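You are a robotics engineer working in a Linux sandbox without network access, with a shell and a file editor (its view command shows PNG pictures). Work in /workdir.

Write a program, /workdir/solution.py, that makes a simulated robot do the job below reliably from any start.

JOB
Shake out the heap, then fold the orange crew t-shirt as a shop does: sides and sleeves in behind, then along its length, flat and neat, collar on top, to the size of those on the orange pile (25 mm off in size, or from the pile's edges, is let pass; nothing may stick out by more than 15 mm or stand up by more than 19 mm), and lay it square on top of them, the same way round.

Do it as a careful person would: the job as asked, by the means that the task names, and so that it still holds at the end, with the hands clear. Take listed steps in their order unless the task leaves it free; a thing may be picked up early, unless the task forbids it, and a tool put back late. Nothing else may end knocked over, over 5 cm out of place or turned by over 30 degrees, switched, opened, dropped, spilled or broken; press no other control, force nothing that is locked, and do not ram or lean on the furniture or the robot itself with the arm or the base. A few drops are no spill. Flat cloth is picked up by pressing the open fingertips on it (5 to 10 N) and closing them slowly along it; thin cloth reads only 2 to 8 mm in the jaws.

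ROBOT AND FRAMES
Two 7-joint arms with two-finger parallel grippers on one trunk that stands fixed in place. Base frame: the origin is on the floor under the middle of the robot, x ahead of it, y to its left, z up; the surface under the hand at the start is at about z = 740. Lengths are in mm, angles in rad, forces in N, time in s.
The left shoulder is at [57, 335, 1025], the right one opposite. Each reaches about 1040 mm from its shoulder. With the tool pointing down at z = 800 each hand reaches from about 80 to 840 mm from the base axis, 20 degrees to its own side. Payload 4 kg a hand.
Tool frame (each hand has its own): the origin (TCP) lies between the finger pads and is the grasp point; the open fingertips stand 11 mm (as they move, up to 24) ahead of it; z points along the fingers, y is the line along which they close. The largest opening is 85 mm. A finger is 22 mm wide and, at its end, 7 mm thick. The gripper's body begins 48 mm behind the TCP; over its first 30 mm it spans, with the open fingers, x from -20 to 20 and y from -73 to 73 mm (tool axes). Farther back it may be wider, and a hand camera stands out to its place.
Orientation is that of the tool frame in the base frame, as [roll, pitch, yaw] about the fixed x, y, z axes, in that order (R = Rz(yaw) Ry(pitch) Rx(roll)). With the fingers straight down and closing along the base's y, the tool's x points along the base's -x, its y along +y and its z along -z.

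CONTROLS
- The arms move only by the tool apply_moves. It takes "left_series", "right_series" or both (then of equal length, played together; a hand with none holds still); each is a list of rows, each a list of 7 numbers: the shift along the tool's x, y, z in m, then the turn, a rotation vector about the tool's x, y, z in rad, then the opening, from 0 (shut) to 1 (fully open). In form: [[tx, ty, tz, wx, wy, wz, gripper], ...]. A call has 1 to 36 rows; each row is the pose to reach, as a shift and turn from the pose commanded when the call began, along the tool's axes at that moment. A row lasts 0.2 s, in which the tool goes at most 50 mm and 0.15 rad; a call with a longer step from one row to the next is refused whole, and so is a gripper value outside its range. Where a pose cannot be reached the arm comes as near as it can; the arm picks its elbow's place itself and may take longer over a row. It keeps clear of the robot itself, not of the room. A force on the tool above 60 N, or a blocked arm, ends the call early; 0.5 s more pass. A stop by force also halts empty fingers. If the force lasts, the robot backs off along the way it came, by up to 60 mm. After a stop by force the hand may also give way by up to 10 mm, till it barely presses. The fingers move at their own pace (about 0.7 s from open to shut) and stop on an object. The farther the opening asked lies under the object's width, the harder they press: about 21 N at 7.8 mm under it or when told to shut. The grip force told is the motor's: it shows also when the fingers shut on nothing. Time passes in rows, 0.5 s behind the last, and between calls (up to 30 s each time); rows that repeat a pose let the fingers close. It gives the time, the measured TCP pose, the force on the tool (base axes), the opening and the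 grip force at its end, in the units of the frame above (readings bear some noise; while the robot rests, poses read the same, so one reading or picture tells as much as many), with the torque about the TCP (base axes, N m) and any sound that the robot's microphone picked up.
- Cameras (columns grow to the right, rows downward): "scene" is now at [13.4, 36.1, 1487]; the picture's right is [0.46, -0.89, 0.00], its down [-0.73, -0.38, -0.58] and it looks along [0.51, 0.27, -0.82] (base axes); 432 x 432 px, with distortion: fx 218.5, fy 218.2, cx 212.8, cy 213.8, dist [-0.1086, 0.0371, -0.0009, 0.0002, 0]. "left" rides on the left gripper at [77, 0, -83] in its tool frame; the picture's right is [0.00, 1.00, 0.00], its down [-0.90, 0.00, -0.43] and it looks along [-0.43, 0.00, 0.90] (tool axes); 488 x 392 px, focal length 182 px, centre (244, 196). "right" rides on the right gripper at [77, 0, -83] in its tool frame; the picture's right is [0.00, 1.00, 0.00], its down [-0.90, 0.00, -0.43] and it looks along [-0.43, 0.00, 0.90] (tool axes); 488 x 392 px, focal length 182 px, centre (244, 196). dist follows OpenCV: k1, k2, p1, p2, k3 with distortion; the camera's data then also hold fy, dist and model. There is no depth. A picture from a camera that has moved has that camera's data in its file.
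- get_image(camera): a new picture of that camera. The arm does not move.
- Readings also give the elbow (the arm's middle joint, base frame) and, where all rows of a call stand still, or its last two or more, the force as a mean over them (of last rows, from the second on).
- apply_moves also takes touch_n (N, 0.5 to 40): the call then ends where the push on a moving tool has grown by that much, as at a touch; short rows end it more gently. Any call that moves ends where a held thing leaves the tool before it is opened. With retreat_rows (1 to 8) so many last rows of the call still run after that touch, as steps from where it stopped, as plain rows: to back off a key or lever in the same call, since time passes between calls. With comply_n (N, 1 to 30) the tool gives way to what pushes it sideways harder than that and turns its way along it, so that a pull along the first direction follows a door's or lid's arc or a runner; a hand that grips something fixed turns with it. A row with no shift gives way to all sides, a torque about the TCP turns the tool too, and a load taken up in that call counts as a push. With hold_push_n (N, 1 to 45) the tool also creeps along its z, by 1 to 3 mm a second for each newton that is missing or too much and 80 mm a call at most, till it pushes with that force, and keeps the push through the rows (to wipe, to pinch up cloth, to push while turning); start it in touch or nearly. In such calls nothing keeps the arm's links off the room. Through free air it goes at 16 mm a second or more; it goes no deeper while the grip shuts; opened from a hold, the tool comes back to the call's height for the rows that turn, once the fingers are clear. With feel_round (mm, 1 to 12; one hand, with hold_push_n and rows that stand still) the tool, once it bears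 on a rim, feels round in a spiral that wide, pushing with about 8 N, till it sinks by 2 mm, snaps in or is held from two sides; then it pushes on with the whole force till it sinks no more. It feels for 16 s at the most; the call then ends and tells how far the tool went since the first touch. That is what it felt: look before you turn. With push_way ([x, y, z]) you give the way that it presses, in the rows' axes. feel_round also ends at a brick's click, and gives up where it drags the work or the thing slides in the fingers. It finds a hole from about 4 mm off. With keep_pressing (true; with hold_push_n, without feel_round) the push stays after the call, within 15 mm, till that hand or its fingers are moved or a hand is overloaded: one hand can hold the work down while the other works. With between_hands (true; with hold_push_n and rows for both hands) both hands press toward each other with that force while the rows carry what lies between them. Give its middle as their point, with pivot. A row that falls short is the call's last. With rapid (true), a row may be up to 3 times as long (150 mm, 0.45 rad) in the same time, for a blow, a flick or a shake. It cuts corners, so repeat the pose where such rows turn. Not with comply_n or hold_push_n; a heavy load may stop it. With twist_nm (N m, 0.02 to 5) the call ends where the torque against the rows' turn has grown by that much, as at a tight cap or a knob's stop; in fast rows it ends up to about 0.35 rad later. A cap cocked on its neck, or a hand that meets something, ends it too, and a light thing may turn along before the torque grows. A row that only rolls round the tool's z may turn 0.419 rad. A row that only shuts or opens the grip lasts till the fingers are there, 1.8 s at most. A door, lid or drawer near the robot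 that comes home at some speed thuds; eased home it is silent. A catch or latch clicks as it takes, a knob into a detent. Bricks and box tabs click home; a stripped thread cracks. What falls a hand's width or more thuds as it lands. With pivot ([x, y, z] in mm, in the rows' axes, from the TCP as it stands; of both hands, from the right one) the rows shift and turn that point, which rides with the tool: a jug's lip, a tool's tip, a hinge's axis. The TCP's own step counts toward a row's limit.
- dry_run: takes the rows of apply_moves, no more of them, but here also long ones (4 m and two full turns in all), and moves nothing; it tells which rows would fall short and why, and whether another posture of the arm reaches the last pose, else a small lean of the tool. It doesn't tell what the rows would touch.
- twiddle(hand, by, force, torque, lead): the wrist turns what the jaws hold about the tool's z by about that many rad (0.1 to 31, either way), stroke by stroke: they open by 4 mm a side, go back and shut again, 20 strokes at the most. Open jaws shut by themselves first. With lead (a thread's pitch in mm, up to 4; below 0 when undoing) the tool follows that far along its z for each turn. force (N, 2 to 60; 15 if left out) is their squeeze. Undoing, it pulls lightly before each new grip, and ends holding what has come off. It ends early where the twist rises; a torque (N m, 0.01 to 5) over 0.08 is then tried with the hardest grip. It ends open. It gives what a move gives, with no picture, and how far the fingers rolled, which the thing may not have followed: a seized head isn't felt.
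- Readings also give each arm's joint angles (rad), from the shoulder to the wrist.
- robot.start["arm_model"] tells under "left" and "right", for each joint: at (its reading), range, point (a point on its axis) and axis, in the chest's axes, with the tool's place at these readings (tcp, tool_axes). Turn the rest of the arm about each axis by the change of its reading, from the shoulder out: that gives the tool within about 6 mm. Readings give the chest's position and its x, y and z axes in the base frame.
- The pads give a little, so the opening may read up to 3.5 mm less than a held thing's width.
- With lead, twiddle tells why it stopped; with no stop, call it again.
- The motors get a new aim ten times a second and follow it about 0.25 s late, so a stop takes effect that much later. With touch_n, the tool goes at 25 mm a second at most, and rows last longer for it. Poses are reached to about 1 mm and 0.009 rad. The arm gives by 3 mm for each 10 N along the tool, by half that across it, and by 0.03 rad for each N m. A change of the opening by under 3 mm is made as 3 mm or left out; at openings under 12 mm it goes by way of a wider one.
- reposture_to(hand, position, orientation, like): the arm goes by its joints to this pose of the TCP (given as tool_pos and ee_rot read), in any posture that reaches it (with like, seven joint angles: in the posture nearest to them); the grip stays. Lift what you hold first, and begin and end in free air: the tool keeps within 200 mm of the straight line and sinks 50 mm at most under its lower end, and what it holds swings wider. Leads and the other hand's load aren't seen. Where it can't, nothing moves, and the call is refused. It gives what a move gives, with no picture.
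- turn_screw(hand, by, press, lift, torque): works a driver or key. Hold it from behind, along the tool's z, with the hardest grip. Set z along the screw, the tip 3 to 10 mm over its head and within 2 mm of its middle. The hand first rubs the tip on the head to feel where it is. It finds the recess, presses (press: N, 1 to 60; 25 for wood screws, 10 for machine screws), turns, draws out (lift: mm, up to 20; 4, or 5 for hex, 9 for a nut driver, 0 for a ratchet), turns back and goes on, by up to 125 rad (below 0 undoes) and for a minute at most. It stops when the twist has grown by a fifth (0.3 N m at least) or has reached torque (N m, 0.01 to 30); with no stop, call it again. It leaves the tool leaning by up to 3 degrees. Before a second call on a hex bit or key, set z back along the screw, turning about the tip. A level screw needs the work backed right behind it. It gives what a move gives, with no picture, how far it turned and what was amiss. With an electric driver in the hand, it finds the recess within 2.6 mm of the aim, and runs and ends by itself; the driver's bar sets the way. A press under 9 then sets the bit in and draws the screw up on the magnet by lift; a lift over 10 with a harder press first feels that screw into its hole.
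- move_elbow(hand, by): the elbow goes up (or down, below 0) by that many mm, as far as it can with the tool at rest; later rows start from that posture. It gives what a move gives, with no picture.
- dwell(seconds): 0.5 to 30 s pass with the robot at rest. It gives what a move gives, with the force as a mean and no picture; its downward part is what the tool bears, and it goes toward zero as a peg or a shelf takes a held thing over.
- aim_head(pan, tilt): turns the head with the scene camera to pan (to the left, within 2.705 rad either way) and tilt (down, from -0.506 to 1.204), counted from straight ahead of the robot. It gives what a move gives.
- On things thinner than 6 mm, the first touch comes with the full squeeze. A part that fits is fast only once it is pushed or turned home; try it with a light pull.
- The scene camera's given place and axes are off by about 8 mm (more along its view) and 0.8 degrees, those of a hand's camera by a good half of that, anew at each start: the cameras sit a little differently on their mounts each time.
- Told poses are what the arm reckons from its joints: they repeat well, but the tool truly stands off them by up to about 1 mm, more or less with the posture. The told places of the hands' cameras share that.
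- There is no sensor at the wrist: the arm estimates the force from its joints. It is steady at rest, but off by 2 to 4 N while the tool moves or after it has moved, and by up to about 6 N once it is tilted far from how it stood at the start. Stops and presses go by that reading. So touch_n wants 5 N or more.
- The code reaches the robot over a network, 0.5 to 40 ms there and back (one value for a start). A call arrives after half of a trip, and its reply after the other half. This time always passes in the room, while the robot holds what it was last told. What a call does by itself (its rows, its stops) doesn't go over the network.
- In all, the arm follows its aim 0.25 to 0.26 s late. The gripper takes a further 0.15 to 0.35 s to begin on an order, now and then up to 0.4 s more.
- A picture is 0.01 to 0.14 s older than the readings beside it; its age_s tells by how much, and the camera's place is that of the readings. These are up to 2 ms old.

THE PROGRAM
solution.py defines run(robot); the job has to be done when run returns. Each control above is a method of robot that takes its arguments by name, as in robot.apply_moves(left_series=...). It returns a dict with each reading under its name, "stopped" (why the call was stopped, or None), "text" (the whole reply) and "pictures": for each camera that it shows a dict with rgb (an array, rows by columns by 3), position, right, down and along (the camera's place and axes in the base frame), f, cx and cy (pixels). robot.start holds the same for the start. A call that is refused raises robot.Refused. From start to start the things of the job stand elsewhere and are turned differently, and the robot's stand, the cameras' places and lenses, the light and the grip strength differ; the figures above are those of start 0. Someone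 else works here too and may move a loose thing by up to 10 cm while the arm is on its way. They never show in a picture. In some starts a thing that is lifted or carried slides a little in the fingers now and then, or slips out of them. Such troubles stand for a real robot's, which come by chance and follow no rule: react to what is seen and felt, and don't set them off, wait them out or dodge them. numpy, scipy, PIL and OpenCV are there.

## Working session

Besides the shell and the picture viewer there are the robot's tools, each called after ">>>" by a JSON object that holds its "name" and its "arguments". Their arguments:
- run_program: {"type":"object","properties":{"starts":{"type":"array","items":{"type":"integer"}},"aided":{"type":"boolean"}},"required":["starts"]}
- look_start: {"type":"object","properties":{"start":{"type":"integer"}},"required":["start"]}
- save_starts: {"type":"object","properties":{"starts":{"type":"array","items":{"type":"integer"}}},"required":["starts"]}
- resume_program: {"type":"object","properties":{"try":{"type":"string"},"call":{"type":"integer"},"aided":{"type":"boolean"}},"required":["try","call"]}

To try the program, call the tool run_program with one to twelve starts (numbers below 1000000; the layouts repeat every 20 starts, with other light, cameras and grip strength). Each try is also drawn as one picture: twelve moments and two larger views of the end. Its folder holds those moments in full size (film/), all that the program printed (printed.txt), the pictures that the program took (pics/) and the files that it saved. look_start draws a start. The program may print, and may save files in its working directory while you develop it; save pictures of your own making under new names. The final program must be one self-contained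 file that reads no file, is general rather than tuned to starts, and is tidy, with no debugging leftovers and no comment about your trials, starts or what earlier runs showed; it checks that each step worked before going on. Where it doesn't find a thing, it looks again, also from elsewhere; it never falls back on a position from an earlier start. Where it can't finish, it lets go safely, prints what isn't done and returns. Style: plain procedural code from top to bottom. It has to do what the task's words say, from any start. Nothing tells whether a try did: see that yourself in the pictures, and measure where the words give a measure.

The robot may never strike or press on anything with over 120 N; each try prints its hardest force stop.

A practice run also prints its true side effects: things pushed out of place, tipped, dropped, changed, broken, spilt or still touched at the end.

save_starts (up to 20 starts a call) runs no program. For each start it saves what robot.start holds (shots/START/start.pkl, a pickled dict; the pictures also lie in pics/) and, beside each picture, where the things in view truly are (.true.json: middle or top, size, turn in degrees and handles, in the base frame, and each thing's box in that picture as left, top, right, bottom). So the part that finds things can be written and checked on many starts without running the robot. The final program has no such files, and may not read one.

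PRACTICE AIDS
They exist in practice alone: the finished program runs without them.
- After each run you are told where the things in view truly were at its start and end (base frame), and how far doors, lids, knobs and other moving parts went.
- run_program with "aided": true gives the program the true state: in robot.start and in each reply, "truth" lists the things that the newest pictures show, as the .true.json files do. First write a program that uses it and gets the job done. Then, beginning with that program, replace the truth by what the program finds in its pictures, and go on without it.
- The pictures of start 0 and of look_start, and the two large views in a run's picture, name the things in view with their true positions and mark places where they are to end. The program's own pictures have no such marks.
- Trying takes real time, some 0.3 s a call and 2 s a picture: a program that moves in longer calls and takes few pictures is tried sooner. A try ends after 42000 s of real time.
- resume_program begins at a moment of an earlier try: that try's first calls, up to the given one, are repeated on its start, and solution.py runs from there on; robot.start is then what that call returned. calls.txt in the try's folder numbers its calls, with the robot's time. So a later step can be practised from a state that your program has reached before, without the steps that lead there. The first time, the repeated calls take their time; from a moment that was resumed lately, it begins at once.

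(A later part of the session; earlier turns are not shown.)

```bash
cd /workdir && cat src/c_vision.py src/d_fit.py
```

```text
# ---------------------------------------------------------------- pictures

CELL = 3.0
GRID = np.stack(np.meshgrid(np.arange(150, 1050, CELL), np.arange(-620, 840, CELL), indexing="ij"), -1)
ORANGE = 0.19


def snap(camera):
    """A picture, with how orange each pixel is and which pixels the hand's open fingers leave free."""
    reply = state["robot"].get_image(camera=camera)
    trace_truth(camera, reply)  # DEV
    picture = prepared(reply["pictures"][camera], camera)
    return {**picture, **state["head"]} if camera == "scene" else picture


def prepared(picture, camera):
    colour = cv2.GaussianBlur(picture["rgb"].astype(np.float32), (0, 0), 0.6)
    rows, columns = np.indices(colour.shape[:2])
    below, aside = rows - picture["cy"], np.abs(columns - picture["cx"])
    free = (below < 22 + 0.4 * np.maximum(aside - 115, 0)) | ((aside < 48) & (below < 105)) | (camera == "scene")
    return {**picture, "free": free.astype(np.float32), "shade": np.log(colour[..., 0] + 10),
            "orange": (colour[..., 0] - colour[..., 2]) / (colour.sum(-1) + 20)}


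def pixels(picture, points):
    """Columns and rows at which points appear; off the picture for those that do not."""
    ray = np.asarray(points, float) - picture["position"]
    depth = np.maximum(ray @ picture["along"], 1.0)
    x, y = ray @ picture["right"] / depth, ray @ picture["down"] / depth
    r2 = x * x + y * y
    k1, k2, p1, p2, k3 = picture["dist"] if picture.get("dist") is not None else np.zeros(5)
    gain = 1 + k1 * r2 + k2 * r2 ** 2 + k3 * r2 ** 3
    column = picture["cx"] + picture["f"] * (x * gain + 2 * p1 * x * y + p2 * (r2 + 2 * x * x))
    row = picture["cy"] + picture.get("fy", picture["f"]) * (y * gain + p1 * (r2 + 2 * y * y) + 2 * p2 * x * y)
    return [np.where((depth < 20) | (r2 > 3.5), -9, value).astype(np.float32) for value in (column, row)]


def orange_at(pictures, points):
    """How orange a grid of points looks in the first picture that shows each; zero where none does."""
    orange = np.zeros(points.shape[:2], np.float32)
    for picture in reversed(pictures):
        place = pixels(picture, points)
        shown = cv2.remap(picture["free"], *place, cv2.INTER_LINEAR) > 0.99
        orange = np.where(shown, cv2.remap(picture["orange"], *place, cv2.INTER_LINEAR), orange)
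    return orange


def orange_level(orange):
    """The level that parts cloth from its surroundings."""
    return max(ORANGE, 0.5 * np.median(orange[orange > ORANGE])) if np.any(orange > ORANGE) else ORANGE


def patches(orange, places, smallest):
    """The orange patches of a grid: outline, area, middle and the places of the lettering on each."""
    cell = distance(places[0, 0], places[0, 1])
    mask = cv2.morphologyEx((orange > orange_level(orange)).astype(np.uint8), cv2.MORPH_OPEN, np.ones((3, 3), np.uint8))
    found = []
    for contour in cv2.findContours(mask, cv2.RETR_EXTERNAL, cv2.CHAIN_APPROX_NONE)[0]:
        filled = cv2.fillPoly(np.zeros_like(mask), [contour], 1)
        if filled.sum() * cell ** 2 > smallest:
            inner = cv2.erode(filled, np.ones((9, 9), np.uint8)) > 0
            pale = inner & (orange < 0.8 * np.median(orange[filled > 0]))
            found.append({"outline": places[contour[:, 0, 1], contour[:, 0, 0]], "area": filled.sum() * cell ** 2,
                          "middle": places[filled > 0].mean(0), "lettering": places[pale]})
    return found


def shirt_in(pictures, z=TABLE + 4):
    """The shirt as it lies on the table, told apart from the pile."""
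    orange = orange_at(pictures, at_height(GRID, z))
    orange[np.all(np.abs(unplaced(state["pile"], GRID)) < state["pile"]["size"] / 2 + [35, 25], -1)] = 0
    found = [patch for patch in patches(orange, GRID, 4000) if patch["outline"][:, 1].max() > state["pile"]["origin"][1] + 100]
    if not found:
        raise Setback("the shirt is not to be seen on the table")
    return max(found, key=lambda patch: patch["area"])


def hanging_in(picture, below, across):
    """The cloth that hangs in the upright plane through a point, as (offset along across, height)."""
    places = np.stack(np.meshgrid(np.arange(-520, 520, 4.0), np.arange(TABLE - 120, below[2] + 40, 4.0), indexing="ij"), -1)
    points = at_height(below, 0) + places[..., :1] * at_height(across, 0) + places[..., 1:] * UP
    orange = orange_at([picture], points)
    ray = points - picture["position"]
    for z in (TABLE, state["pile"]["top"]):
        behind = picture["position"][:2] + ray[..., :2] * (z - picture["position"][2]) / np.minimum(ray[..., 2:], -1)
        orange[np.all(np.abs(unplaced(state["pile"], behind)) < state["pile"]["size"] / 2 + 32, -1)] = 0
    found = [patch for patch in patches(orange, places, 9000) if patch["outline"][:, 1].max() > below[2] - 300]
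    if not found:
        raise Setback("no cloth hangs from the hands")
    return max(found, key=lambda patch: patch["area"])


def rectangle_of(outline):
    """The frame of an oblong patch: its middle, the bearing of its long side and its size."""
    corners = cv2.boxPoints(cv2.minAreaRect(outline.astype(np.float32))).astype(float)
    long_side = max(corners[1] - corners[0], corners[2] - corners[1], key=np.linalg.norm)
    frame = {"origin": corners.mean(0), "angle": wrapped(2 * angle_of(long_side)) / 2}
    for _ in range(3):
        local = unplaced(frame, outline)
        half = np.ptp(local, axis=0) / 2
        sides = [np.polyfit(*local[(np.abs(local[:, 0]) < 0.7 * half[0]) & (s * local[:, 1] > 0)].T, 1) for s in (-1, 1)]
        frame = {"origin": placed(frame, [(local[:, 0].min() + local[:, 0].max()) / 2, (sides[0][1] + sides[1][1]) / 2]),
                 "angle": frame["angle"] + (sides[0][0] + sides[1][0]) / 2}
    return {**frame, "size": np.array([2 * half[0], sides[1][1] - sides[0][1]])}


def tip_of(outline, direction, inset):
    """A place to pinch, just inside the outline's farthest point in a direction."""
    tip = outline[np.argmax(outline @ direction)]
    near = outline[np.linalg.norm(outline - tip, axis=1) < 50]
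    return tip - inset * unit(unit(tip - near.mean(0)) + 0.5 * np.asarray(direction))


def behind_arms(picture, points):
    """Which of these points an arm may hide from the head's camera."""
    links = []
    for hand in HANDS:
        pose = measured(hand)
        joints = [SHOULDER[hand], state["reply"][hand + "_elbow"],
                  *(pose["at"] + pose["axes"] @ point for point in ([0, 0, -HAND_LENGTH], [40, 0, -170], [25, 0, -70]))]
        links += [np.linspace(first, second, 14) for first, second in zip(joints, joints[1:])]
    arms, rays = np.vstack(links) - picture["position"], points - picture["position"]
    along = rays @ arms.T / np.linalg.norm(rays, axis=1, keepdims=True)
    return ((arms ** 2).sum(1) - along ** 2).min(1) < 66 ** 2


def edge_gaps(picture, points, normals, z, reach):
    """How far out along each normal the cloth's edge lies from each point; NaN where none shows."""
    steps = np.arange(-reach, reach + 1, 2.0)
    orange = orange_at([picture], at_height(points[:, None] + steps[:, None] * normals[:, None], z))
    level = 0.5 * np.median(orange[orange > ORANGE]) if np.any(orange > ORANGE) else ORANGE
    ends = (orange[:, :-1] > level) & (orange[:, 1:] <= level)
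    last = ends.shape[1] - 1 - ends[:, ::-1].argmax(1)
    inside, outside = (orange[np.arange(len(points)), last + step] for step in (0, 1))
    shown = ends.any(1) & ~behind_arms(picture, at_height(points + steps[last, None] * normals, z))
    return np.where(shown, steps[last] + 2 * (inside - level) / np.maximum(inside - outside, 1e-6), np.nan)


def bow_of(gaps):
    """The parabola through gaps that are spaced from -1 to 1; some of them are NaN and some are stray."""
    seen = np.isfinite(gaps)
    if seen.sum() < 6:
        return np.zeros(3)
    rows, curve = np.vander(np.linspace(-1, 1, len(gaps))[seen], 3), np.array([0, 0, np.median(gaps[seen])])
    for width in (30, 20, 12, 9):
        weighted = rows.T / (1 + ((gaps[seen] - rows @ curve) / width) ** 2) ** 2
        curve = np.linalg.solve(weighted @ rows + np.diag([0.2, 0.05, 1e-6]), weighted @ gaps[seen])
    return curve


def adjust_head_camera(shirt):
    """Correct the head camera's place, so that it sees the shirt's outline where the hand's camera does."""
    picture = snap("scene")
    rim, normals = resample(shirt["outline"], 10)
    gaps = edge_gaps(picture, rim, normals, TABLE + 4, 36)
    rim, normals, gaps = (values[np.isfinite(gaps)] for values in (rim, normals, gaps))
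    rays = at_height(rim + gaps[:, None] * normals, TABLE + 4) - picture["position"]

    def misses(change):
        place, ways = picture["position"] + 8 * change[:3], rays @ rotation(0.012 * change[3:]).T
        hits = place + ways * (TABLE + 4 - place[2]) / ways[:, 2:]
        return ((hits[:, :2] - rim) * normals).sum(1)

    effects = np.stack([misses(step) - misses(np.zeros(6)) for step in np.eye(6)], 1)
    change = np.zeros(6)
    for width in (20, 12, 8, 6, 4, 4, 3, 3):
        weighted = effects.T / (1 + (misses(change) / width) ** 2) ** 2
        change -= np.linalg.solve(weighted @ effects + 30 * np.eye(6), weighted @ misses(change) + 30 * change)
    log("head", change, len(gaps), np.mean(np.abs(misses(change)) < 3))  # DEV
    state["head"] = {"position": picture["position"] + 8 * change[:3],
                     **{axis: rotation(0.012 * change[3:]) @ picture[axis] for axis in ("right", "down", "along")}}


def faint_line(picture, frame, start, along, across, reach, marks):
    """How far across from a start a faint line on the cloth lies; marks pairs offsets from it with their brightness."""
    offsets, lengths = np.arange(-reach - 10, reach + 11.0), np.linspace(0, 1, 45)
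    responses = []
    for slope in np.arange(-14, 15, 2):
        local = start + lengths[:, None, None] * (along + slope * np.array(across)) + offsets[:, None] * across
        shade = cv2.remap(picture["shade"], *pixels(picture, at_height(placed(frame, local), TABLE + 8)), cv2.INTER_LINEAR)
        response = sum(weight * np.roll(gaussian_filter1d(shade, 1.5, axis=1), -offset, axis=1) for offset, weight in marks)
        responses.append(np.sort(response, axis=0)[8:-8].mean(0)[10:-10])
    log("faint", np.max(responses) * 100, np.max(responses) / np.std(responses))  # DEV
    return np.max(responses, axis=0).argmax() - reach


def heights_at(pictures, places, levels):
    """The height of the cloth over a grid of places: the level at which two pictures, side by side, show the same grain.

    Where they match at no level, the lowest is given; small high spots are taken for mismatches.
    """
    def blurred(image, width):
        return cv2.GaussianBlur(image, (0, 0), width)

    grains = [picture["shade"] - gaussian_filter1d(picture["shade"], 2, axis=1) for picture in pictures]
    grains = [grain / np.sqrt(blurred(grain ** 2, 2.5) + 2e-5) for grain in grains]
    likeness = []
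    for z in levels:
        a, b = (cv2.remap(grain, *pixels(picture, at_height(places, z)), cv2.INTER_CUBIC) for grain, picture in zip(grains, pictures))
        likeness.append(blurred(a * b, 5) / np.sqrt(blurred(a * a, 5) * blurred(b * b, 5) + 1e-9))
    best = np.where(np.max(likeness, axis=0) > 0.45, np.argmax(likeness, axis=0), 0).astype(np.uint8)
    return blurred(levels[cv2.morphologyEx(cv2.medianBlur(best, 9), cv2.MORPH_OPEN, np.ones((23, 23), np.uint8))], 3)


# ---------------------------------------------------------------- the shirt's pattern

# Half the outline of the shirt lying flat, as (across from the middle, up from the hem).
HALF_PATTERN = np.array([(0, 656), (25, 657), (50, 662), (75, 673), (140, 641), (210, 616), (371, 515),
                         (298, 391), (250, 398), (243, 0), (0, 0)], float)
PATTERN = np.vstack([HALF_PATTERN[::-1], HALF_PATTERN[1:-1] * [-1, 1]])
HALF_WIDTH, LENGTH, LETTERING = 243.0, 673.0, 457.0


def resample(polygon, step, smooth=7.0):
    """Evenly spaced points round a closed polygon, and their outward normals."""
    closed = np.vstack([polygon, polygon[:1]]).astype(float)
    along = np.r_[0, np.cumsum(np.linalg.norm(np.diff(closed, axis=0), axis=1))]
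    marks = np.linspace(0, along[-1], max(int(along[-1] / step), 8), endpoint=False)
    points = np.stack([np.interp(marks, along, closed[:, k]) for k in (0, 1)], 1)
    tangent = gaussian_filter1d(points, smooth / step, axis=0, order=1, mode="wrap")
    normals = np.sign(cv2.contourArea(points.astype(np.float32), True)) * tangent[:, ::-1] * [1, -1]
    return points, normals / (np.linalg.norm(normals, axis=1, keepdims=True) + 1e-9)


EDGE, EDGE_NORMALS = resample(PATTERN, 10)
EDGE_WEIGHT = np.where(EDGE[:, 1] < 380, 0.55, np.where(np.abs(EDGE[:, 0]) < 90, 2.0, 1.2))


def settle(fit, rim, normals):
    """Slide and turn the pattern onto a rim, noting how well each point of its edge is met."""
    fit, tree = dict(fit), cKDTree(np.hstack([rim, 22 * normals]))
    for width in (24, 18, 14, 12, 10, 10, 10):
        points = placed(fit, EDGE)
        far, i = tree.query(np.hstack([points, 22 * turned(EDGE_NORMALS, fit["angle"])]))
        fit["met"] = np.exp(-0.5 * (far / width) ** 2)
        weight = fit["met"] + 1e-6
        middle = weight @ points / weight.sum()
        arm = points - middle
        rows = np.c_[normals[i], (arm[:, 0] * normals[i, 1] - arm[:, 1] * normals[i, 0]) / 200]
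        gap = ((rim[i] - points) * normals[i]).sum(1)
        step = np.linalg.solve(rows.T @ (rows * weight[:, None]) + 0.3 * np.eye(3), rows.T @ (gap * weight))
        fit["origin"] = turned(fit["origin"] - middle, step[2] / 200) + middle + step[:2]
        fit["angle"] += step[2] / 200
    return fit


def depth_in(polygon, points):
    """How far each point lies inside the polygon; below zero outside."""
    polygon = np.asarray(polygon, np.float32)
    return np.array([cv2.pointPolygonTest(polygon, (float(x), float(y)), True) for x, y in points])


def filling(outline, step):
    low = outline.min(0)
    mask = np.zeros(((outline.max(0) - low) / step).astype(int) + 2, np.uint8)
    cv2.fillPoly(mask, [np.round((outline - low) / step).astype(np.int32)[:, ::-1]], 1)
    return np.argwhere(mask) * step + low


def best_spot(shirt, frame, hand, direction, margin, reach=1005.0):
    """The place that the hand reaches, a margin inside the outline, that lies farthest in a direction of the frame."""
    places = filling(shirt["outline"], CELL)
    places = places[(cKDTree(shirt["outline"]).query(places)[0] > margin) & within_reach(hand, places, reach)]
    if not len(places):
        raise Setback("the shirt is out of reach")
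    local = unplaced(frame, places)
    return local[np.argmax(local @ direction)]


def fit_pattern(shirt):
    """The pose of the pattern that explains most of the outline of a partly open shirt."""
    rim, normals = resample(shirt["outline"], 4)
    guesses = []
    for angle in np.arange(0, 2 * np.pi, 0.07):
        i, j = np.nonzero(turned(EDGE_NORMALS, angle) @ normals[::2].T > 0.94)
        cells = np.round((rim[::2][j] - turned(EDGE - [0, LETTERING], angle)[i]) / 12).astype(int)
        low = cells.min(0)
        votes = np.zeros(cells.max(0) - low + 1, np.float32)
        np.add.at(votes, tuple((cells - low).T), EDGE_WEIGHT[i])
        votes = cv2.GaussianBlur(votes, (0, 0), 0.9)
        best = np.unravel_index(votes.argmax(), votes.shape)
        guesses.append((votes.max(), angle, (best + low) * 12.0 - turned([0, LETTERING], angle)))
    inner = filling(shirt["outline"], 15)
    fits = []
    for _, angle, origin in sorted(guesses, key=lambda guess: -guess[0])[:36]:
        fit = settle({"angle": angle, "origin": origin}, rim, normals)
        spill = np.mean(depth_in(PATTERN, unplaced(fit, inner)) < -15)
        in_band = np.all(np.abs(unplaced(fit, shirt["lettering"]) - [0, LETTERING]) < [110, 40], axis=1)
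        fit["ink"] = in_band.sum() * CELL ** 2
        fit["score"] = 10 * fit["met"] @ EDGE_WEIGHT - 2500 * spill + min(fit["ink"] / 8, 150)
        fits.append(fit)
    return max(fits, key=lambda fit: fit["score"])


def anchored(frame, shirt, direction, level):
    """The frame, tied to the part of the outline that lies beyond a level in one of its directions."""
    rim, normals = resample(unplaced(frame, shirt["outline"]), 8)
    part = rim @ direction > level
    return {**frame, "rim": rim[part], "normals": normals[part]}


def follow(frame, picture):
    """Where an anchored frame has slid to, as the head's camera sees it, and what share of its rim is in place."""
    rim, normals = placed(frame, frame["rim"]), turned(frame["normals"], frame["angle"])
    gaps, middle = edge_gaps(picture, rim, normals, TABLE + 5, 44), rim.mean(0)
    effects = np.c_[normals, (turned(rim - middle, np.pi / 2) * normals).sum(1) / 200]
    step = np.zeros(3)
    for width in (25, 16, 11, 8, 6, 6):
        weight = np.nan_to_num(1 / (1 + ((gaps - effects @ step) / width) ** 2) ** 2)
        step = np.linalg.solve(effects.T * weight @ effects + np.diag([1.5, 1.5, 25]), effects.T * weight @ np.nan_to_num(gaps))
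    in_view = max(np.sum(~behind_arms(picture, at_height(rim, TABLE))), 20)
    log("follow", step, weight.sum(), in_view, len(rim))  # DEV
    return {**frame, "origin": turned(frame["origin"] - middle, step[2] / 200) + middle + step[:2],
            "angle": frame["angle"] + step[2] / 200, "in place": weight.sum() / in_view}


def share_met(fit, across, up):
    """How well the shirt follows the pattern's edge within a range across and a range up."""
    part = (EDGE[:, 0] >= min(across)) & (EDGE[:, 0] <= max(across)) & (EDGE[:, 1] >= up[0]) & (EDGE[:, 1] <= up[1])
    return float(fit["met"][part].mean())


def edges_across(local, side, levels):
    """How far across the outline's left (side 1) or right (-1) edge lies at some levels up."""
    bands = [side * local[np.abs(local[:, 1] - level) < 8, 0] for level in levels]
    if sum(len(band) > 0 for band in bands) < 0.8 * len(bands):
        raise Setback("the shirt has lost its shape")
    return np.interp(levels, *np.transpose([(level, side * band.max()) for level, band in zip(levels, bands) if len(band)]))


def edge_line(local, side, up):
    """Slope and offset of that edge within a range up."""
    levels = np.linspace(*up, 12)
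    return np.polyfit(levels, edges_across(local, side, levels), 1)


def edge_at(local, across, sense):
    """How far up (sense 1) or down (-1) the outline reaches at a place across."""
    near = local[np.abs(local[:, 0] - across) < 12, 1]
    if not len(near):
        raise Setback("the shirt has lost its shape")
    return sense * np.max(sense * near)
```

```bash
cd /workdir && cat src/e_steps.py
```

```text
# ---------------------------------------------------------------- handling cloth

LAYER = 2.0
PARKED = {"left": (480, 660, 1150), "right": (420, -340, 1200)}


def camera_over(hand, spot, z, yaw=None, lean=0.42):
    """The pose, with open jaws, that puts the hand's camera at a height over a spot."""
    axes = pointing(azimuth(hand, spot) if yaw is None else yaw, lean)
    return {"at": at_height(spot, z) - axes @ CAMERA_ON_HAND, "axes": axes, "open": JAWS}


def go_and_look(poses):
    """Take empty hands to poses from which to look; where an arm is in its own way, it goes by its joints."""
    try:
        move(poses, {}, speed=650.0)
    except Setback:
        for hand in poses:
            repose(hand, poses[hand])


def picture_from_above(spot):
    """The right hand's picture of what lies at a spot; always taken alike, so that the camera's errors cancel."""
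    go_and_look({"left": {**in_air("left", PARKED["left"]), "open": JAWS},
                 "right": camera_over("right", np.minimum(spot - [30, 0], [760, 150]), 1230, 0.0, 0.15)})
    return snap("right")


def look():
    """Take the empty hands up, and find the shirt with their cameras."""
    poses = {"left": camera_over("left", (345, 380), 1400, 0.0, 0.41), "right": camera_over("right", (400, 60), 1300, 0.7)}
    poses = {hand: poses[hand] for hand in HANDS if not holds(hand)}
    go_and_look(poses)
    pictures = [snap(hand) for hand in poses]
    shirt = {**shirt_in(pictures), "picture": pictures[0]}
    if shirt["area"] > 165000 and not state["head"]:
        adjust_head_camera(shirt)
    for hand in poses:
        untwist(hand)
    return shirt


def pressing(hand, spot, level, axes, width, force):
    """The pose in which fingertips that have just been set down at a level press with about a force."""
    excess = state["reply"][hand + "_wrist_force"][2] - force
    return tips_on(spot, max(level + np.clip(excess / 3.3, -3.0, 10.0), TABLE + 1.0) - 1.0, axes, width)


def press_and_shut(spots, axes, width, layers, force):
    """Set the open fingertips on the cloth, close them along it and lift a little."""
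    level = TABLE + LAYER * layers - 2.5
    above = {hand: {**tips_on(spots[hand], level + 70, axes[hand], width), "open": width} for hand in spots}
    above.update({hand: in_air(hand, PARKED[hand]) for hand in HANDS if hand not in spots and not holds(hand)})
    move(above, {}, {**{hand: tips_on(spots[hand], level, axes[hand], width) for hand in spots}, "speed": 200.0}, speed=650.0)
    down = {hand: pressing(hand, spots[hand], level, axes[hand], width / 2, force)["at"] for hand in spots}
    move({hand: {"at": down[hand] - 3 * np.cross(axes[hand][:, 1], UP), "open": 0.6 * width} for hand in spots},
         {hand: {"at": down[hand], "open": 0.0} for hand in spots})
    move({"rows": 3}, shifted(spots, 25 * UP))


def pinch(spots, axes, inward, width, layers=2, force=8.0, tilt=0.0, thickness=(1.0, JAWS)):
    """Pinch the cloth at a spot for each hand, till it has a thickness in the jaws.

    With too little a hand tries again harder and farther in, with too much more lightly.
    With a tilt, the outer finger stands lower than the inner one, and scoops up the edge.
    """
    closing = {hand: axes[hand][:, 1] * np.sign(axes[hand][:2, 1] @ (inward - spots[hand])) for hand in spots}
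    axes = {hand: rotation(tilt * np.cross(closing[hand], UP)) @ axes[hand] for hand in spots}
    wanting, effort = list(spots), 0
    for attempt in range(5):
        again = {hand: spots[hand] + 8 * max(effort, 0) * unit(inward - spots[hand]) for hand in wanting}
        log("pinch", again, width, effort)  # DEV
        press_and_shut(again, axes, min(width * 1.22 ** max(effort, 0), JAWS), layers, force + 2 * effort)
        got = {hand: state["reply"][hand + "_gripper_width"] for hand in spots}
        wanting = [hand for hand in spots if not thickness[0] < got[hand] < thickness[1]]
        if not wanting or attempt >= 2 and all(holds(hand) for hand in spots) or attempt == 4:
            break
        if any(holds(hand) for hand in wanting):
            spread_out(wanting, TABLE + LAYER * layers, width, 40)
        effort += 1 if got[wanting[0]] <= thickness[0] else -1
    if not all(holds(hand) for hand in spots):
        let_go(list(spots))
        raise Setback("the fingers closed on nothing")


def let_go(hands, away=(0.0, 0.0), width=40.0):
    """Open the jaws where they are, and take them up clear of the cloth."""
    move({hand: {"open": width} for hand in hands}, shifted(hands, at_height(away, 4)), shifted(hands, at_height(away, 100)), speed=300.0)


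def spread_out(hands, level, width=52.0, rise=100):
    """Let go by opening the fingertips while they press, which draws the pinched cloth flat again."""
    spots = {hand: fingertips(hand)[:2] for hand in hands}
    move({hand: tips_on(spots[hand], level, state[hand]["axes"]) for hand in hands}, speed=150.0)
    down = {hand: pressing(hand, spots[hand], level, state[hand]["axes"], width / 2, 6.0) for hand in hands}
    move(down, {hand: {"open": width} for hand in hands}, {hand: {"at": down[hand]["at"] + rise * UP} for hand in hands}, speed=300.0)


def shake(hands, times):
    carry(hands, *[shifted(hands, -110 * UP), shifted(hands, 0 * UP)] * times, {"rows": 2}, speed=600.0)


def abreast(middle, z, span, bearing):
    """Both hands in the air, span apart, across a bearing."""
    poses = {hand: in_air(hand, at_height(middle + SIDE[hand] * span / 2 * heading(bearing + np.pi / 2), z + 20), bearing + state["yaws"][hand])
             for hand in HANDS}
    return {hand: {**pose, "at": pose["at"] - 20 * UP - tips_ahead(5) * pose["axes"][:, 2]} for hand, pose in poses.items()}


def fingertips(hand):
    return state[hand]["at"] + tips_ahead(5) * state[hand]["axes"][:, 2]


def hands_apart():
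    return distance(fingertips("left"), fingertips("right"))


# ---------------------------------------------------------------- shaking out

HANGING_HEIGHT = 1545.0
# For each hand: where it lets the shirt hang, the way it then draws it, and where the other hand waits.
DRAWING = {"left": ((590, 100), 1.6, (480, -260)), "right": ((450, 255), -0.42, (520, 640))}


def take_lowest_point(hand):
    """Hang and shake the shirt from one hand, trail it onto the table, and pinch its end with the other.

    Gives the length of cloth between the hands.
    """
    other = OTHER[hand]
    spot, bearing, aside = DRAWING[hand]
    spot, way = np.array(spot, float), heading(bearing)
    legs = [shifted([hand], 80 * UP), {hand: in_air(hand, at_height(spot, 1150)), other: in_air(other, at_height(aside, 1080))}]
    if holds(other):
        legs += [{other: {"open": JAWS}}]
    carry([hand], *legs, {hand: in_air(hand, at_height(spot, HANGING_HEIGHT))}, speed=600.0)
    for arm in HANDS:
        untwist(arm)
    shake([hand], 2)
    picture = snap("scene")
    across = heading(angle_of(spot - picture["position"][:2]) + np.pi / 2)
    length = np.clip(HANGING_HEIGHT - hanging_in(picture, state[hand]["at"], across)["outline"][:, 1].min(), 380, 740)
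    log("hang", hand, length)  # DEV
    for again in (False, True):
        trail = [{hand: in_air(hand, at_height(spot + gone * way, TABLE + length - sunk))} for gone, sunk in ((50, 5), (200, 80), (420, 175))]
        trail[-1][other] = camera_over(other, spot + 185 * way - 110 * heading(azimuth(other, spot)), 1140)
        back = [{other: in_air(other, at_height(aside, 1080))}, {hand: in_air(hand, at_height(spot, TABLE + length + 150)), "rows": 7}]
        carry([hand], *back * again, *trail, {}, speed=400.0)
        tip = tip_of(shirt_in([snap(other)])["outline"], -way, 18)
        trailing = distance(tip, fingertips(hand)[:2])
        length = fingertips(hand)[2] - TABLE + 0.65 * trailing
        log("trail", trailing, length)  # DEV
        if trailing > 130:
            break
        length -= 70
    if not within_reach(other, tip) or trailing < 100:
        raise Setback("the end of the shirt is out of reach")
    axes = table_axes(other, tip, bearing)
    if other == "left":  # turned about, so that its wrist has room to turn with the shirt later
        move({other: {"axes": pointing(1.2)}}, speed=650.0)
        axes = table_axes(other, tip, bearing - 0.25) @ rotation(np.pi * UP)
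    state["yaws"][other] = np.pi / 2 if other == "left" else 0.0
    pinch({other: tip}, {other: axes}, tip + 100 * way, 50.0)
    return length


def raise_between(slack, taut):
    """Lift the shirt between both hands, stretch it from a slack span till it pulls, and shake it.

    Gives the span, and how far the shirt hangs down.
    """
    middle, z = np.array([540.0, 340.0]), 1430.0
    carry(HANDS, shifted(HANDS, 70 * UP), abreast(middle, 1130, min(slack, hands_apart() + 100), 0.0),
          abreast(middle, z, slack, 0.0), {}, speed=550.0)
    pulled = send(waypoints([abreast(middle, z, taut, 0.0)], 50.0), touch_n=6.0)
    span = hands_apart() - 14 * bool(pulled)
    log("span", slack, taut, span)  # DEV
    wide, low = abreast(middle, z, span, 0.0), abreast(middle, z - 110, span, 0.0)
    carry(HANDS, wide, low, wide, low, wide, {"rows": 2}, speed=600.0)
    return span, z - hanging_in(snap("scene"), at_height(middle, z), np.array([0.0, 1.0]))["outline"][:, 1].min()


def lay_down(span, depth):
    """Lower the hanging shirt till it touches and draw it out flat, turning so that its collar comes near.

    The left hand lets go; the right one holds on, just above the pile's height.
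    """
    anchor, reach = np.array([376.0, 595.0]), min(depth, 430)
    course = [(-50, depth + 35, -0.2), (-35, depth - 10, -0.24), (55, depth - 40, -0.43),
              (0.5 * reach, 0.55 * depth, -0.66), (reach - 110, 125, -0.68), (reach, 62, -0.68)]
    legs = [abreast(anchor + gone * heading(bearing) - 138 * heading(bearing + np.pi / 2), TABLE + height, span, bearing)
            for gone, height, bearing in course]
    corner = legs[-1]["left"]["at"][:2] + tips_ahead(5) * legs[-1]["left"]["axes"][:2, 2]
    legs[-1]["left"] = tips_on(corner, TABLE + 25, table_axes("left", corner, state["yaws"]["left"] - 0.68))
    carry(HANDS, {**legs[0], "rows": 7}, {"rows": 2})
    peek("lay")  # DEV
    carry(HANDS, *legs[1:-1], {**legs[-1], "speed": 250.0}, speed=350.0)
    spread_out(["left"], TABLE + 5)


def lay_from_far_ends(hand):
    """From a hold at any point, find far ends of the shirt by hanging it, and lay it out between two of them."""
    for _ in range(3):
        length = take_lowest_point(hand)
        hand = OTHER[hand]
        if length > 560:
            break
    span, depth = raise_between(min(length - 60, 650), min(length + 110, 720))
    log("depth", depth)  # DEV
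    lay_down(span, np.clip(depth, 300, 620))


def take_with(hand, spot, inward):
    other = OTHER[hand]
    move({other: in_air(other, PARKED[other]), hand: in_air(hand, at_height(spot, 1000))}, speed=650.0)
    pinch({hand: spot}, {hand: table_axes(hand, spot, angle_of(spot - inward))}, inward, 50.0, layers=3)
    state["yaws"][hand] = 0.0


def take_anywhere(shirt, bearing=None):
    """Pinch the outline where it lies toward a bearing, or else where it sticks out farthest."""
    rim = np.array([point for point in shirt["outline"] if any(within_reach(hand, point) for hand in HANDS)])
    if not len(rim):
        raise Setback("the shirt is out of reach")
    rays = rim - shirt["middle"]
    lengths = np.linalg.norm(rays, axis=1)
    best = np.argmax(lengths if bearing is None else rays @ heading(bearing) / lengths)
    spot = tip_of(rim[np.linalg.norm(rim - rim[best], axis=1) < 60], unit(rays[best]), 20)
    take_with("right" if distance(spot, SHOULDER["right"][:2]) < 880 else "left", spot, shirt["middle"])


def lies_on_diagonal(shirt, fit):
    """Whether the shirt lies flat and face down, but for one corner of the hem that is folded over its back."""
    if fit["score"] < 850 or fit["ink"] > 300 or abs(wrapped(fit["angle"] - np.pi / 2 - 0.08)) > 0.25 or not holds("right"):
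        return False
    local, levels = unplaced(fit, shirt["outline"]), np.linspace(70, 400, 23)
    crease = edge_line(local, -1, (120, 380))
    crooked = np.std(edges_across(local, -1, levels) - np.polyval(edge_line(local, -1, (70, 400)), levels))
    log("crease", crease, np.polyval(crease, 247), crooked, unplaced(fit, fingertips("right")[:2]))  # DEV
    return abs(np.polyval(crease, 247)) < 45 and abs(crease[0] + 1.0) < 0.27 and crooked < 8.5


def shake_out():
    """Open the shirt out until it lies on its diagonal; gives it and the pattern's place."""
    while True:
        held = [hand for hand in HANDS if holds(hand)]
        if held:
            lay_from_far_ends(held[0])
        shirt = look()
        fit = fit_pattern(shirt)
        log_fit(fit, shirt)  # DEV
        if lies_on_diagonal(shirt, fit) or held and MOCK:
            return shirt, fit
        check_time()
        if not holds("right"):
            state["tries"] += 1
            take_anywhere(shirt, None if shirt["area"] < 100000 else np.pi + 0.9 * (-1) ** state["tries"])
```

```bash
cd /workdir && cat src/f_fold.py
```

```text
# ---------------------------------------------------------------- folding

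SIDE_LEVELS = np.linspace(20, 615, 44)  # the levels above the hem at which the sides' creases are checked


def arch(first, target, start, end, height, rise=400.0):
    """Poses along an arch on which a flap hangs without pulling, turning from one orientation to another."""
    (tilt, yaw), (last_tilt, last_yaw) = tilt_and_yaw(start), tilt_and_yaw(end)
    return [tips_on(first + share * (target - first), TABLE + height + min(0.42 * distance(target, first) * np.sin(np.pi * share), rise),
                    rotation(tilt + share * (last_tilt - tilt)) @ pointing(yaw + share * wrapped(last_yaw - yaw)))
            for share in np.linspace(0.125, 1, 8)]


def swing_over(arches):
    """Carry what the hands hold along an arch for each, slowing down at the end."""
    legs = [dict(zip(arches, poses)) for poses in zip(*arches.values())]
    carry(list(arches), *legs[:-1], {**legs[-1], "speed": 200.0}, {}, speed=450.0)


def fold_over(anchor, crease, outward, grips, slack, ending, layers):
    """Carry what the hands hold over a crease's places in an anchored frame, till the cloth folds there, and let go.

    grips are the places where the held cloth would lie flat, slack is what the bend takes up on the way
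    of each hand, and ending gives the last orientation of a hand that has to turn with the cloth.
    The middle of a side's crease is drawn in when it is taut and bulges when it is slack, which the right hand evens out.
    """
    start, out = {hand: state[hand]["axes"] for hand in HANDS}, turned(outward, anchor["angle"])
    ends = placed(follow(anchor, snap("scene")), crease[[0, len(crease) // 2, -1]])
    along, half = unit(ends[2] - ends[0]), distance(ends[0], ends[2]) / 2
    targets = {hand: mirrored(grips[hand], line) + slack[hand] * out for hand, line in zip(HANDS, (ends[:2], ends[1:]))}
    way_back, first = {hand: [] for hand in HANDS}, 0
    for _ in range(4):
        arches = {hand: arch(grips[hand], targets[hand], start[hand], ending.get(hand, table_axes(hand, targets[hand], None, 0.55)),
                             LAYER * layers + 12) for hand in HANDS}
        swing_over({hand: way_back[hand] + arches[hand][first:] for hand in HANDS})
        picture = snap("scene")
        frame = follow(anchor, picture)
        gaps = edge_gaps(picture, placed(frame, crease), np.tile(out, (len(crease), 1)), TABLE + 1.6 * layers, 70)
        bow = bow_of(gaps)
        short = {hand: np.polyval(bow, np.clip((targets[hand] - ends[1]) @ along / half, -0.85, 0.85)) for hand in HANDS}
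        waist = bow[0]
        log("short", short, waist, gaps[::3])  # DEV
        overdrawn = min(short.values()) < -11 or waist > 11
        if max(short.values()) < 8 and waist > -12 and not overdrawn:
            break
        for hand in HANDS:
            targets[hand] = targets[hand] - np.clip(1.9 * short[hand], -80, 80) * out
        targets["right"] -= np.clip(2.5 * waist, -30, 50) * (abs(waist) > 8) * along
        first = 3 if overdrawn else 6
        way_back = {hand: arches[hand][-2:first - 2:-1] for hand in HANDS}
    move(shifted(HANDS, -7 * UP), speed=150.0)
    let_go(HANDS, -38 * out, 24.0)
    return frame


def held_places():
    return {hand: fingertips(hand)[:2] for hand in HANDS}


def pinch_flap(fit, corner, sleeve):
    """Pinch the folded corner of the hem alone; gives how far from the corner that worked.

    With too little in the jaws the hand tries harder. Where the sleeve's edge follows a short pull,
    the cloth beneath is caught too, so the hand lays it back and goes on along the side's edge.
    """
    def sleeve_gaps():
        return edge_gaps(snap("scene"), placed(fit, sleeve["rim"]), turned(sleeve["normals"], fit["angle"]), TABLE + 5, 44)

    back, effort, pull = 0, 0, at_height(turned([-22, -26], fit["angle"]), 20)
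    for _ in range(6):
        spot, before = placed(fit, corner - [back, 0] - 5.6 * effort), np.nan_to_num(sleeve_gaps())
        log("pinch", spot, back, effort)  # DEV
        press_and_shut({"left": spot}, {"left": table_axes("left", spot, 1.5)}, 25.0 * 1.22 ** effort, 5.1, 2.0 + 2 * effort)
        enough = state["reply"]["left_gripper_width"] > 1.7
        if enough:
            move(shifted(["left"], pull), {})
            drawn = before - sleeve_gaps()
            log("drawn", state["reply"]["left_gripper_width"], before[::2], drawn[::2])  # DEV
            if holds("left") and np.sum(drawn > 8) <= np.sum(drawn < 8):
                return back
            move(shifted(["left"], -pull))
        if holds("left"):
            spread_out(["left"], TABLE + LAYER * 5.1, 25.0, 40)
            back = (back + 24) % 72
        effort = 0 if enough else min(effort + 1, 2)
    raise Setback("the folded corner could not be pinched alone")


def open_flap(shirt, fit):
    """Turn the folded corner of the hem out, so that the shirt lies open; the left hand keeps it.

    The corner is found by the hem's stitching and the shadow of the side's edge.
    """
    stitch = 208 + faint_line(shirt["picture"], fit, np.array([208, 430]), np.array([0, -150]), [1, 0], 33, [(-7, 0.5), (0, -1), (7, 0.5)])
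    edge = 480 + faint_line(shirt["picture"], fit, np.array([180, 480]), np.array([-110, 0]), [0, 1], 48, [(-4, 1), (3, -1)])
    log("flap", stitch, edge)  # DEV
    back = pinch_flap(fit, np.array([stitch - 3, edge - 17]), anchored(fit, shirt, [1, 1.2], 925))
    target = placed(fit, [-168, 30 + back])
    swing_over({"left": arch(held_places()["left"], target, state["left"]["axes"], table_axes("left", target), 42)})
    anchor = anchored(fit, shirt, [1, 0.55], 262)
    if follow(anchor, snap("scene"))["in place"] < 0.12 and not MOCK:
        raise Setback("the shirt did not open flat")
    return {**anchor, "held corner": [-212, 20 + back]}


def strip_width(up):
    """How wide the shirt is folded: narrower toward the hem, which is to lie hidden and where the sides are to meet."""
    return state["pile"]["size"][1] + np.interp(up, [0, 320, 620], [-52, 3, 4])


def fold_right_side(frame):
    """Fold the side whose sleeve and corner the hands hold onto the back.

    A hand that stands far out holds the sleeve's end, low down. Nearer in it holds the sleeve's top,
    and the loose end rolls into the fold and swells it, so that the fold is tucked in farther there.
    """
    across, up = unplaced(frame, held_places()["right"])
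    loose = np.interp(across, [-266, -254], [0, 1])
    sleeve = [across, 497 + loose * (up - 509)]
    crease = np.c_[loose * np.interp(SIDE_LEVELS, [150, 480], [0, 10]) - strip_width(SIDE_LEVELS) / 2, SIDE_LEVELS]
    log("sleeve", across, up, sleeve)  # DEV
    return fold_over(frame, crease, [-1, 0], {"left": placed(frame, frame["held corner"]), "right": placed(frame, sleeve)},
                     {"left": 34, "right": 38}, {"right": pointing(1.1, 0.55, 1.25)}, 5)


def fold_left_side(frame):
    """Fold the other side onto the back, so that the strip is as wide as the pile."""
    shirt = look()
    fit = settle(frame, *resample(shirt["outline"], 4))
    log_fit(fit, shirt)  # DEV
    edges = edges_across(unplaced(fit, shirt["outline"]), -1, SIDE_LEVELS)
    middles = edges + strip_width(SIDE_LEVELS) / 2
    fit["seam"] = -np.median(edges[1:4])  # how far from the new crease the two sides will meet at the hem
    middle, at_hem = np.percentile(middles[SIDE_LEVELS > 320], 25), np.median(middles[1:4])
    middles = np.interp(SIDE_LEVELS, [0, 320], [np.clip(middle, at_hem - 25, at_hem), middle])
    crease = np.c_[middles + strip_width(SIDE_LEVELS) / 2, SIDE_LEVELS]
    points = {"right": best_spot(shirt, fit, "right", [1, 0.5], 16), "left": best_spot(shirt, fit, "left", [1, -1], 16)}
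    log("side", points, (edges + strip_width(SIDE_LEVELS) / 2)[::3], middle, at_hem)  # DEV
    if abs(middle) > 70 or points["left"][0] - crease[0, 0] < 40 or points["right"][0] - crease[-1, 0] < 90:
        raise Setback("the shirt does not lie with one side folded and the other out")
    spots = {hand: placed(fit, points[hand]) for hand in HANDS}
    pinch(spots, {hand: table_axes(hand, spots[hand], None, lean) for hand, lean in zip(HANDS, (0.58, 0.86))}, placed(fit, [0, 300]), 38.0)
    return fold_over(anchored(fit, shirt, [-1, 0], -60), crease, [1, 0], held_places(), {"left": 10, "right": 48},
                     {"right": pointing(-0.5, 0.35, 1.1)}, 6)


def strip_in(shirt, fit, length):
    """The pattern's frame, set on the middle of the upper part of a shirt folded to about a length, and the outline in it."""
    local = unplaced(fit, shirt["outline"])
    low, high = local[:, 1].min(), local[:, 1].max()
    sides = [edges_across(local, side, np.linspace(max(low + 30, high - 330), high - 65, 12)) for side in (-1, 1)]
    log("strip", [edges_across(local, side, np.linspace(low + 40, high - 65, 7)) for side in (-1, 1)], low, high)  # DEV
    if abs(high - low - length) > 85 or abs(np.median(sides[1] - sides[0]) - state["pile"]["size"][1]) > 70:
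        raise Setback("a fold did not give the size that it should")
    frame = {"origin": placed(fit, [np.median(np.mean(sides, axis=0)), 0]), "angle": fit["angle"]}
    return frame, unplaced(frame, shirt["outline"])


def fold_length(frame):
    """Fold the hem up over the back, held where the two sides meet so that they cannot fall open.

    The hem is lifted and laid again till the packet is as long as the pile.
    """
    shirt, seam, length = look(), frame["seam"], state["pile"]["size"][0] + 2
    if np.ptp(unplaced(frame, shirt["outline"])[:, 1]) < length + 45:
        return frame
    frame, local = strip_in(shirt, frame, LENGTH)
    hem, bearing = np.median(local[local[:, 1] < local[:, 1].min() + 45, 1]), frame["angle"] - np.pi / 2
    level = local[:, 1].max() - length
    sides = [np.polyval(edge_line(local, side, (hem + 35, hem + 115)), hem + 19) for side in (-1, 1)]
    across = np.clip(sides[1] - seam, np.mean(sides) - 20, np.mean(sides) + 20)
    spot = placed(frame, [across, edge_at(local, across, -1) + 20])
    log("hem", hem, sides, level, seam, across)  # DEV
    pinch({"left": spot}, {"left": table_axes("left", spot, bearing)}, placed(frame, [across, 130]), 74.0,
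          layers=3, force=10.0, thickness=(2.8, JAWS))
    anchor, crease = anchored(frame, shirt, [0, 1], level + 90), np.linspace([100, level], [-100, level], 30)
    slack = np.clip(25 + 11 * state["reply"]["left_gripper_width"], 60, 110)
    target = np.array([across - np.mean(sides), 2 * level - unplaced(frame, held_places()["left"])[1] - slack])
    start, way_back, first = state["left"]["axes"], [], 0
    for _ in range(4):
        poses = arch(spot, placed(frame, target), start, pointing(bearing, 0.52, bearing - 2.1), 36, 140)
        swing_over({"left": way_back + poses[first:]})
        picture = snap("scene")
        frame = follow(anchor, picture)
        gaps = edge_gaps(picture, placed(frame, crease), np.tile(heading(bearing), (len(crease), 1)), TABLE + 19, 90)
        short = np.nanmedian(gaps) if np.isfinite(gaps).sum() > 3 else 0.0
        log("short", short, target, slack, gaps[::3])  # DEV
        if short > 50:
            swing_over({"left": poses[-2::-1] + [tips_on(spot, TABLE + 25, start)]})
            spread_out(["left"], TABLE + LAYER * 3, 74.0)
            raise Setback("only a part of the hem came along")
        if abs(short) < 8:
            break
        target[1] += np.clip(1.8 * short, -70, 90)
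        first = 3 if short < 0 else 5
        way_back = poses[-2:first - 2:-1]
    move(shifted(["left"], -7 * UP), speed=150.0)
    let_go(["left"], -38 * heading(bearing), 30.0)
    return frame


def at_fold(hand, bearing, pitch=0.0):
    """A hand that leans in from the packet's side, closes across its fold, and is pitched toward a bearing."""
    return rotation(at_height(pitch * heading(bearing - np.pi / 2), 0)) @ pointing(bearing - SIDE[hand] * 1.52, 0.62)


def holding(grip, middle, z, bearing, slope=0.0):
    """Both hands at the packet's fold, to either side of a point; the packet runs down from it, sloping toward a bearing."""
    toward_collar = at_height(np.sin(slope) * heading(bearing), -np.cos(slope))
    offset = at_height(grip["half"] * heading(bearing + np.pi / 2), 0) + grip["stagger"] * toward_collar
    choices = []
    for pitch in np.arange(0, 1.55, 0.04):
        axes = {hand: at_fold(hand, bearing, pitch) for hand in HANDS}
        poses = {hand: {"at": at_height(middle, z) + SIDE[hand] * offset - tips_ahead(5) * axes[hand][:, 2], "axes": axes[hand]} for hand in HANDS}
        strain = sum(max(abs(wrist_span(hand, *poses[hand].values()) - 510) - 180, 0) for hand in HANDS)
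        choices.append((strain + 20 * abs(pitch - 0.47 * slope), poses))
    return min(choices, key=lambda choice: choice[0])[1]


def pile_sides(picture):
    """How broad the orange is to the head's camera, in rows across the left and the right side of the pile's far half."""
    pile = state["pile"]
    places = np.stack(np.meshgrid(np.arange(40, 131, 5.0), np.arange(100, 200, 1.0), indexing="ij"), -1)
    orange = np.array([orange_at([picture], at_height(placed(pile, places * [1, side]), pile["top"])) for side in (1, -1)])
    return np.sum(orange > orange_level(orange), axis=2)


def drift_on_pile(bare, width):
    """How far to the left of the pile's middle the far half of a packet of some width lies, going by the sides that show.

    The camera looks from the left, so the pile hides a little overhang there, and the packet's height feigns some on the right.
    """
    pile, picture = state["pile"], snap("scene")
    beyond, half = np.percentile(pile_sides(picture) - bare, 75, axis=1), pile["size"][1] / 2
    aside = unplaced(pile, picture["position"][:2])[1]
    overhangs = beyond + [0.067 * max(aside - half, 0), -0.022 * (aside + half)]
    weights = np.clip(beyond / 4, 0.05, 1)
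    log("drift", beyond, overhangs, width, aside)  # DEV
    return weights @ ((overhangs + half - width / 2) * [1, -1]) / weights.sum()


def lay_on_pile(grip, length, width):
    """Lay the hanging packet on the pile, collar first, and draw it into place; where it lies askew, lift it and lay it again."""
    pile, bare = state["pile"], pile_sides(snap("scene"))
    far, near = length / 2 + 18, -length / 2 + 21
    drag = np.clip(1035 - distance(placed(pile, [far, grip["half"]]), SHOULDER["left"][:2]), 0, 65)
    log("drag", drag)  # DEV
    course = [(far + drag, length + 25, 0.0), (far + drag, length - 10, 0.0), (far + drag - 40, length - 40, 0.1),
              (far + 0.8 * drag - 120, length - 115, 0.4), (near + 0.5 * drag + 120, 135, 0.9), (near + 0.3 * drag + 40, 60, 1.3), (near, 22, 1.5)]
    way_back, turn = [], 0.0
    for enough in (14, 18, 22):
        legs = [holding(grip, placed(pile, [along, turn * (along - near)]), pile["top"] + height, pile["angle"] + turn / 2, slope)
                for along, height, slope in course]
        carry(HANDS, *way_back, legs[0], {"rows": 2}, speed=250.0)
        carry(HANDS, *legs[1:], {}, speed=250.0)
        drift = drift_on_pile(bare, width)
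        log("askew", drift, grip, turn)  # DEV
        if abs(drift) < enough:
            break
        turn -= np.clip(drift, -40, 40) / 260
        way_back = legs[-2:1:-1]
    let_go(HANDS, -48 * heading(pile["angle"]), 30.0)
    move({"left": in_air("left", (450, 250, 1100))}, speed=650.0)


def lift_onto_pile(frame):
    """Lift the packet by its fold, and lay it on the pile with its front up and its collar away."""
    find_pile(state["pile"]["origin"])
    packet, pile = shirt_in([picture_from_above(placed(frame, [0, 490]))], TABLE + 16), state["pile"]
    frame, local = strip_in(packet, frame, pile["size"][0])
    sides, shoulders = ([edges_across(local, side, local[:, 1].min() + np.array(levels)).mean() for side in (-1, 1)]
                        for levels in ([30, 40], [200, 240, 280]))
    width = shoulders[1] - shoulders[0]
    half = np.clip(64 + 0.5 * (pile["size"][1] + 2 - width), 61, 74)  # hands that stand farther apart let the sides open out more
    across = {hand: np.mean(sides) + SIDE[hand] * half for hand in HANDS}
    crease = {hand: edge_at(local, across[hand], -1) for hand in HANDS}
    length = local[:, 1].max() - (crease["left"] + crease["right"]) / 2
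    log("packet", sides, shoulders, crease, length)  # DEV
    if sides[1] - sides[0] < width - 80 or abs(crease["left"] - crease["right"]) > 45:
        raise Setback("the fold is crooked")
    spots = {hand: placed(frame, [across[hand], crease[hand] + 18]) for hand in HANDS}
    start, bearing = (spots["left"] + spots["right"]) / 2, frame["angle"] - np.pi / 2
    pinch(spots, {hand: at_fold(hand, bearing) for hand in HANDS}, packet["middle"], 64.0, layers=3, tilt=0.16, thickness=(5.0, JAWS))
    drift = np.mean(shoulders) - np.mean(sides) + 7
    grip = {"half": half, "stagger": (crease["left"] - crease["right"]) / 2 + drift * half / 230}
    way = -(length - 15) * heading(bearing)
    rising = [holding(grip, start + 0.7 * (1 - np.cos(phase)) * way, TABLE + 25 + (length - 15) * np.sin(phase), bearing, phase - 1.57)
              for phase in (0.4, 0.8, 1.2, 1.57)]
    carry(HANDS, *rising, holding(grip, start + 0.5 * way, pile["top"] + length + 25, bearing), speed=350.0)
    lay_on_pile(grip, length, width)


def bumps_on_pile():
    """The places where the laid shirt stands up from its usual level, and by how much; the highest first."""
    pile = state["pile"]
    pictures = [picture_from_above(pile["origin"] + [0, aside]) for aside in (60, -60)]
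    places = placed(pile, np.stack(np.meshgrid(np.arange(-165, 150, 1.5), np.arange(-112, 113, 1.5), indexing="ij"), -1))
    heights = heights_at(pictures, places, pile["top"] + np.arange(-10, 70, 2.0))
    log("heights", np.percentile(heights, [5, 50, 95, 100]))  # DEV
    heights, bumps = heights - np.median(heights), []
    for _ in range(5):
        top = np.unravel_index(heights.argmax(), heights.shape)
        bumps.append((places[top], heights[top]))
        heights[np.linalg.norm(places - places[top], axis=-1) < 42] = 0
    log("bumps", [[*unplaced(pile, place), height] for place, height in bumps])  # DEV
    return bumps


def pat_flat():
    """Press down with one open finger whatever stands up from the laid shirt; gives the height of the highest bump that is left."""
    pile = state["pile"]
    for enough in (3, 3, 9, np.inf):
        bumps = bumps_on_pile()
        if bumps[0][1] < enough:
            return bumps[0][1]
        legs = []
        for place in [place for place, height in bumps if height >= 3]:
            axes = table_axes("right", place)
            between = place + 36 * axes[:2, 1] * np.sign(axes[:2, 1] @ (pile["origin"] - place))
            high, low = ({"right": {**tips_on(between, pile["top"] + z, axes, 65), "open": 65.0}} for z in (62, 6))
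            legs += [high, {**low, "speed": 130.0}, {}, high]
        move(legs[0], {}, speed=650.0)
        move(*legs[1:], speed=400.0)


def overhang():
    """How far the cloth reaches beyond the pile's near, right, far and left edge."""
    pile = state["pile"]
    found = patches(orange_at([picture_from_above(pile["origin"])], at_height(GRID, pile["top"] + 6)), GRID, 40000)
    local = unplaced(pile, min(found, key=lambda patch: distance(patch["middle"], pile["origin"]))["outline"])
    return np.r_[-local.min(0), local.max(0)] - np.tile(pile["size"] / 2, 2)
```

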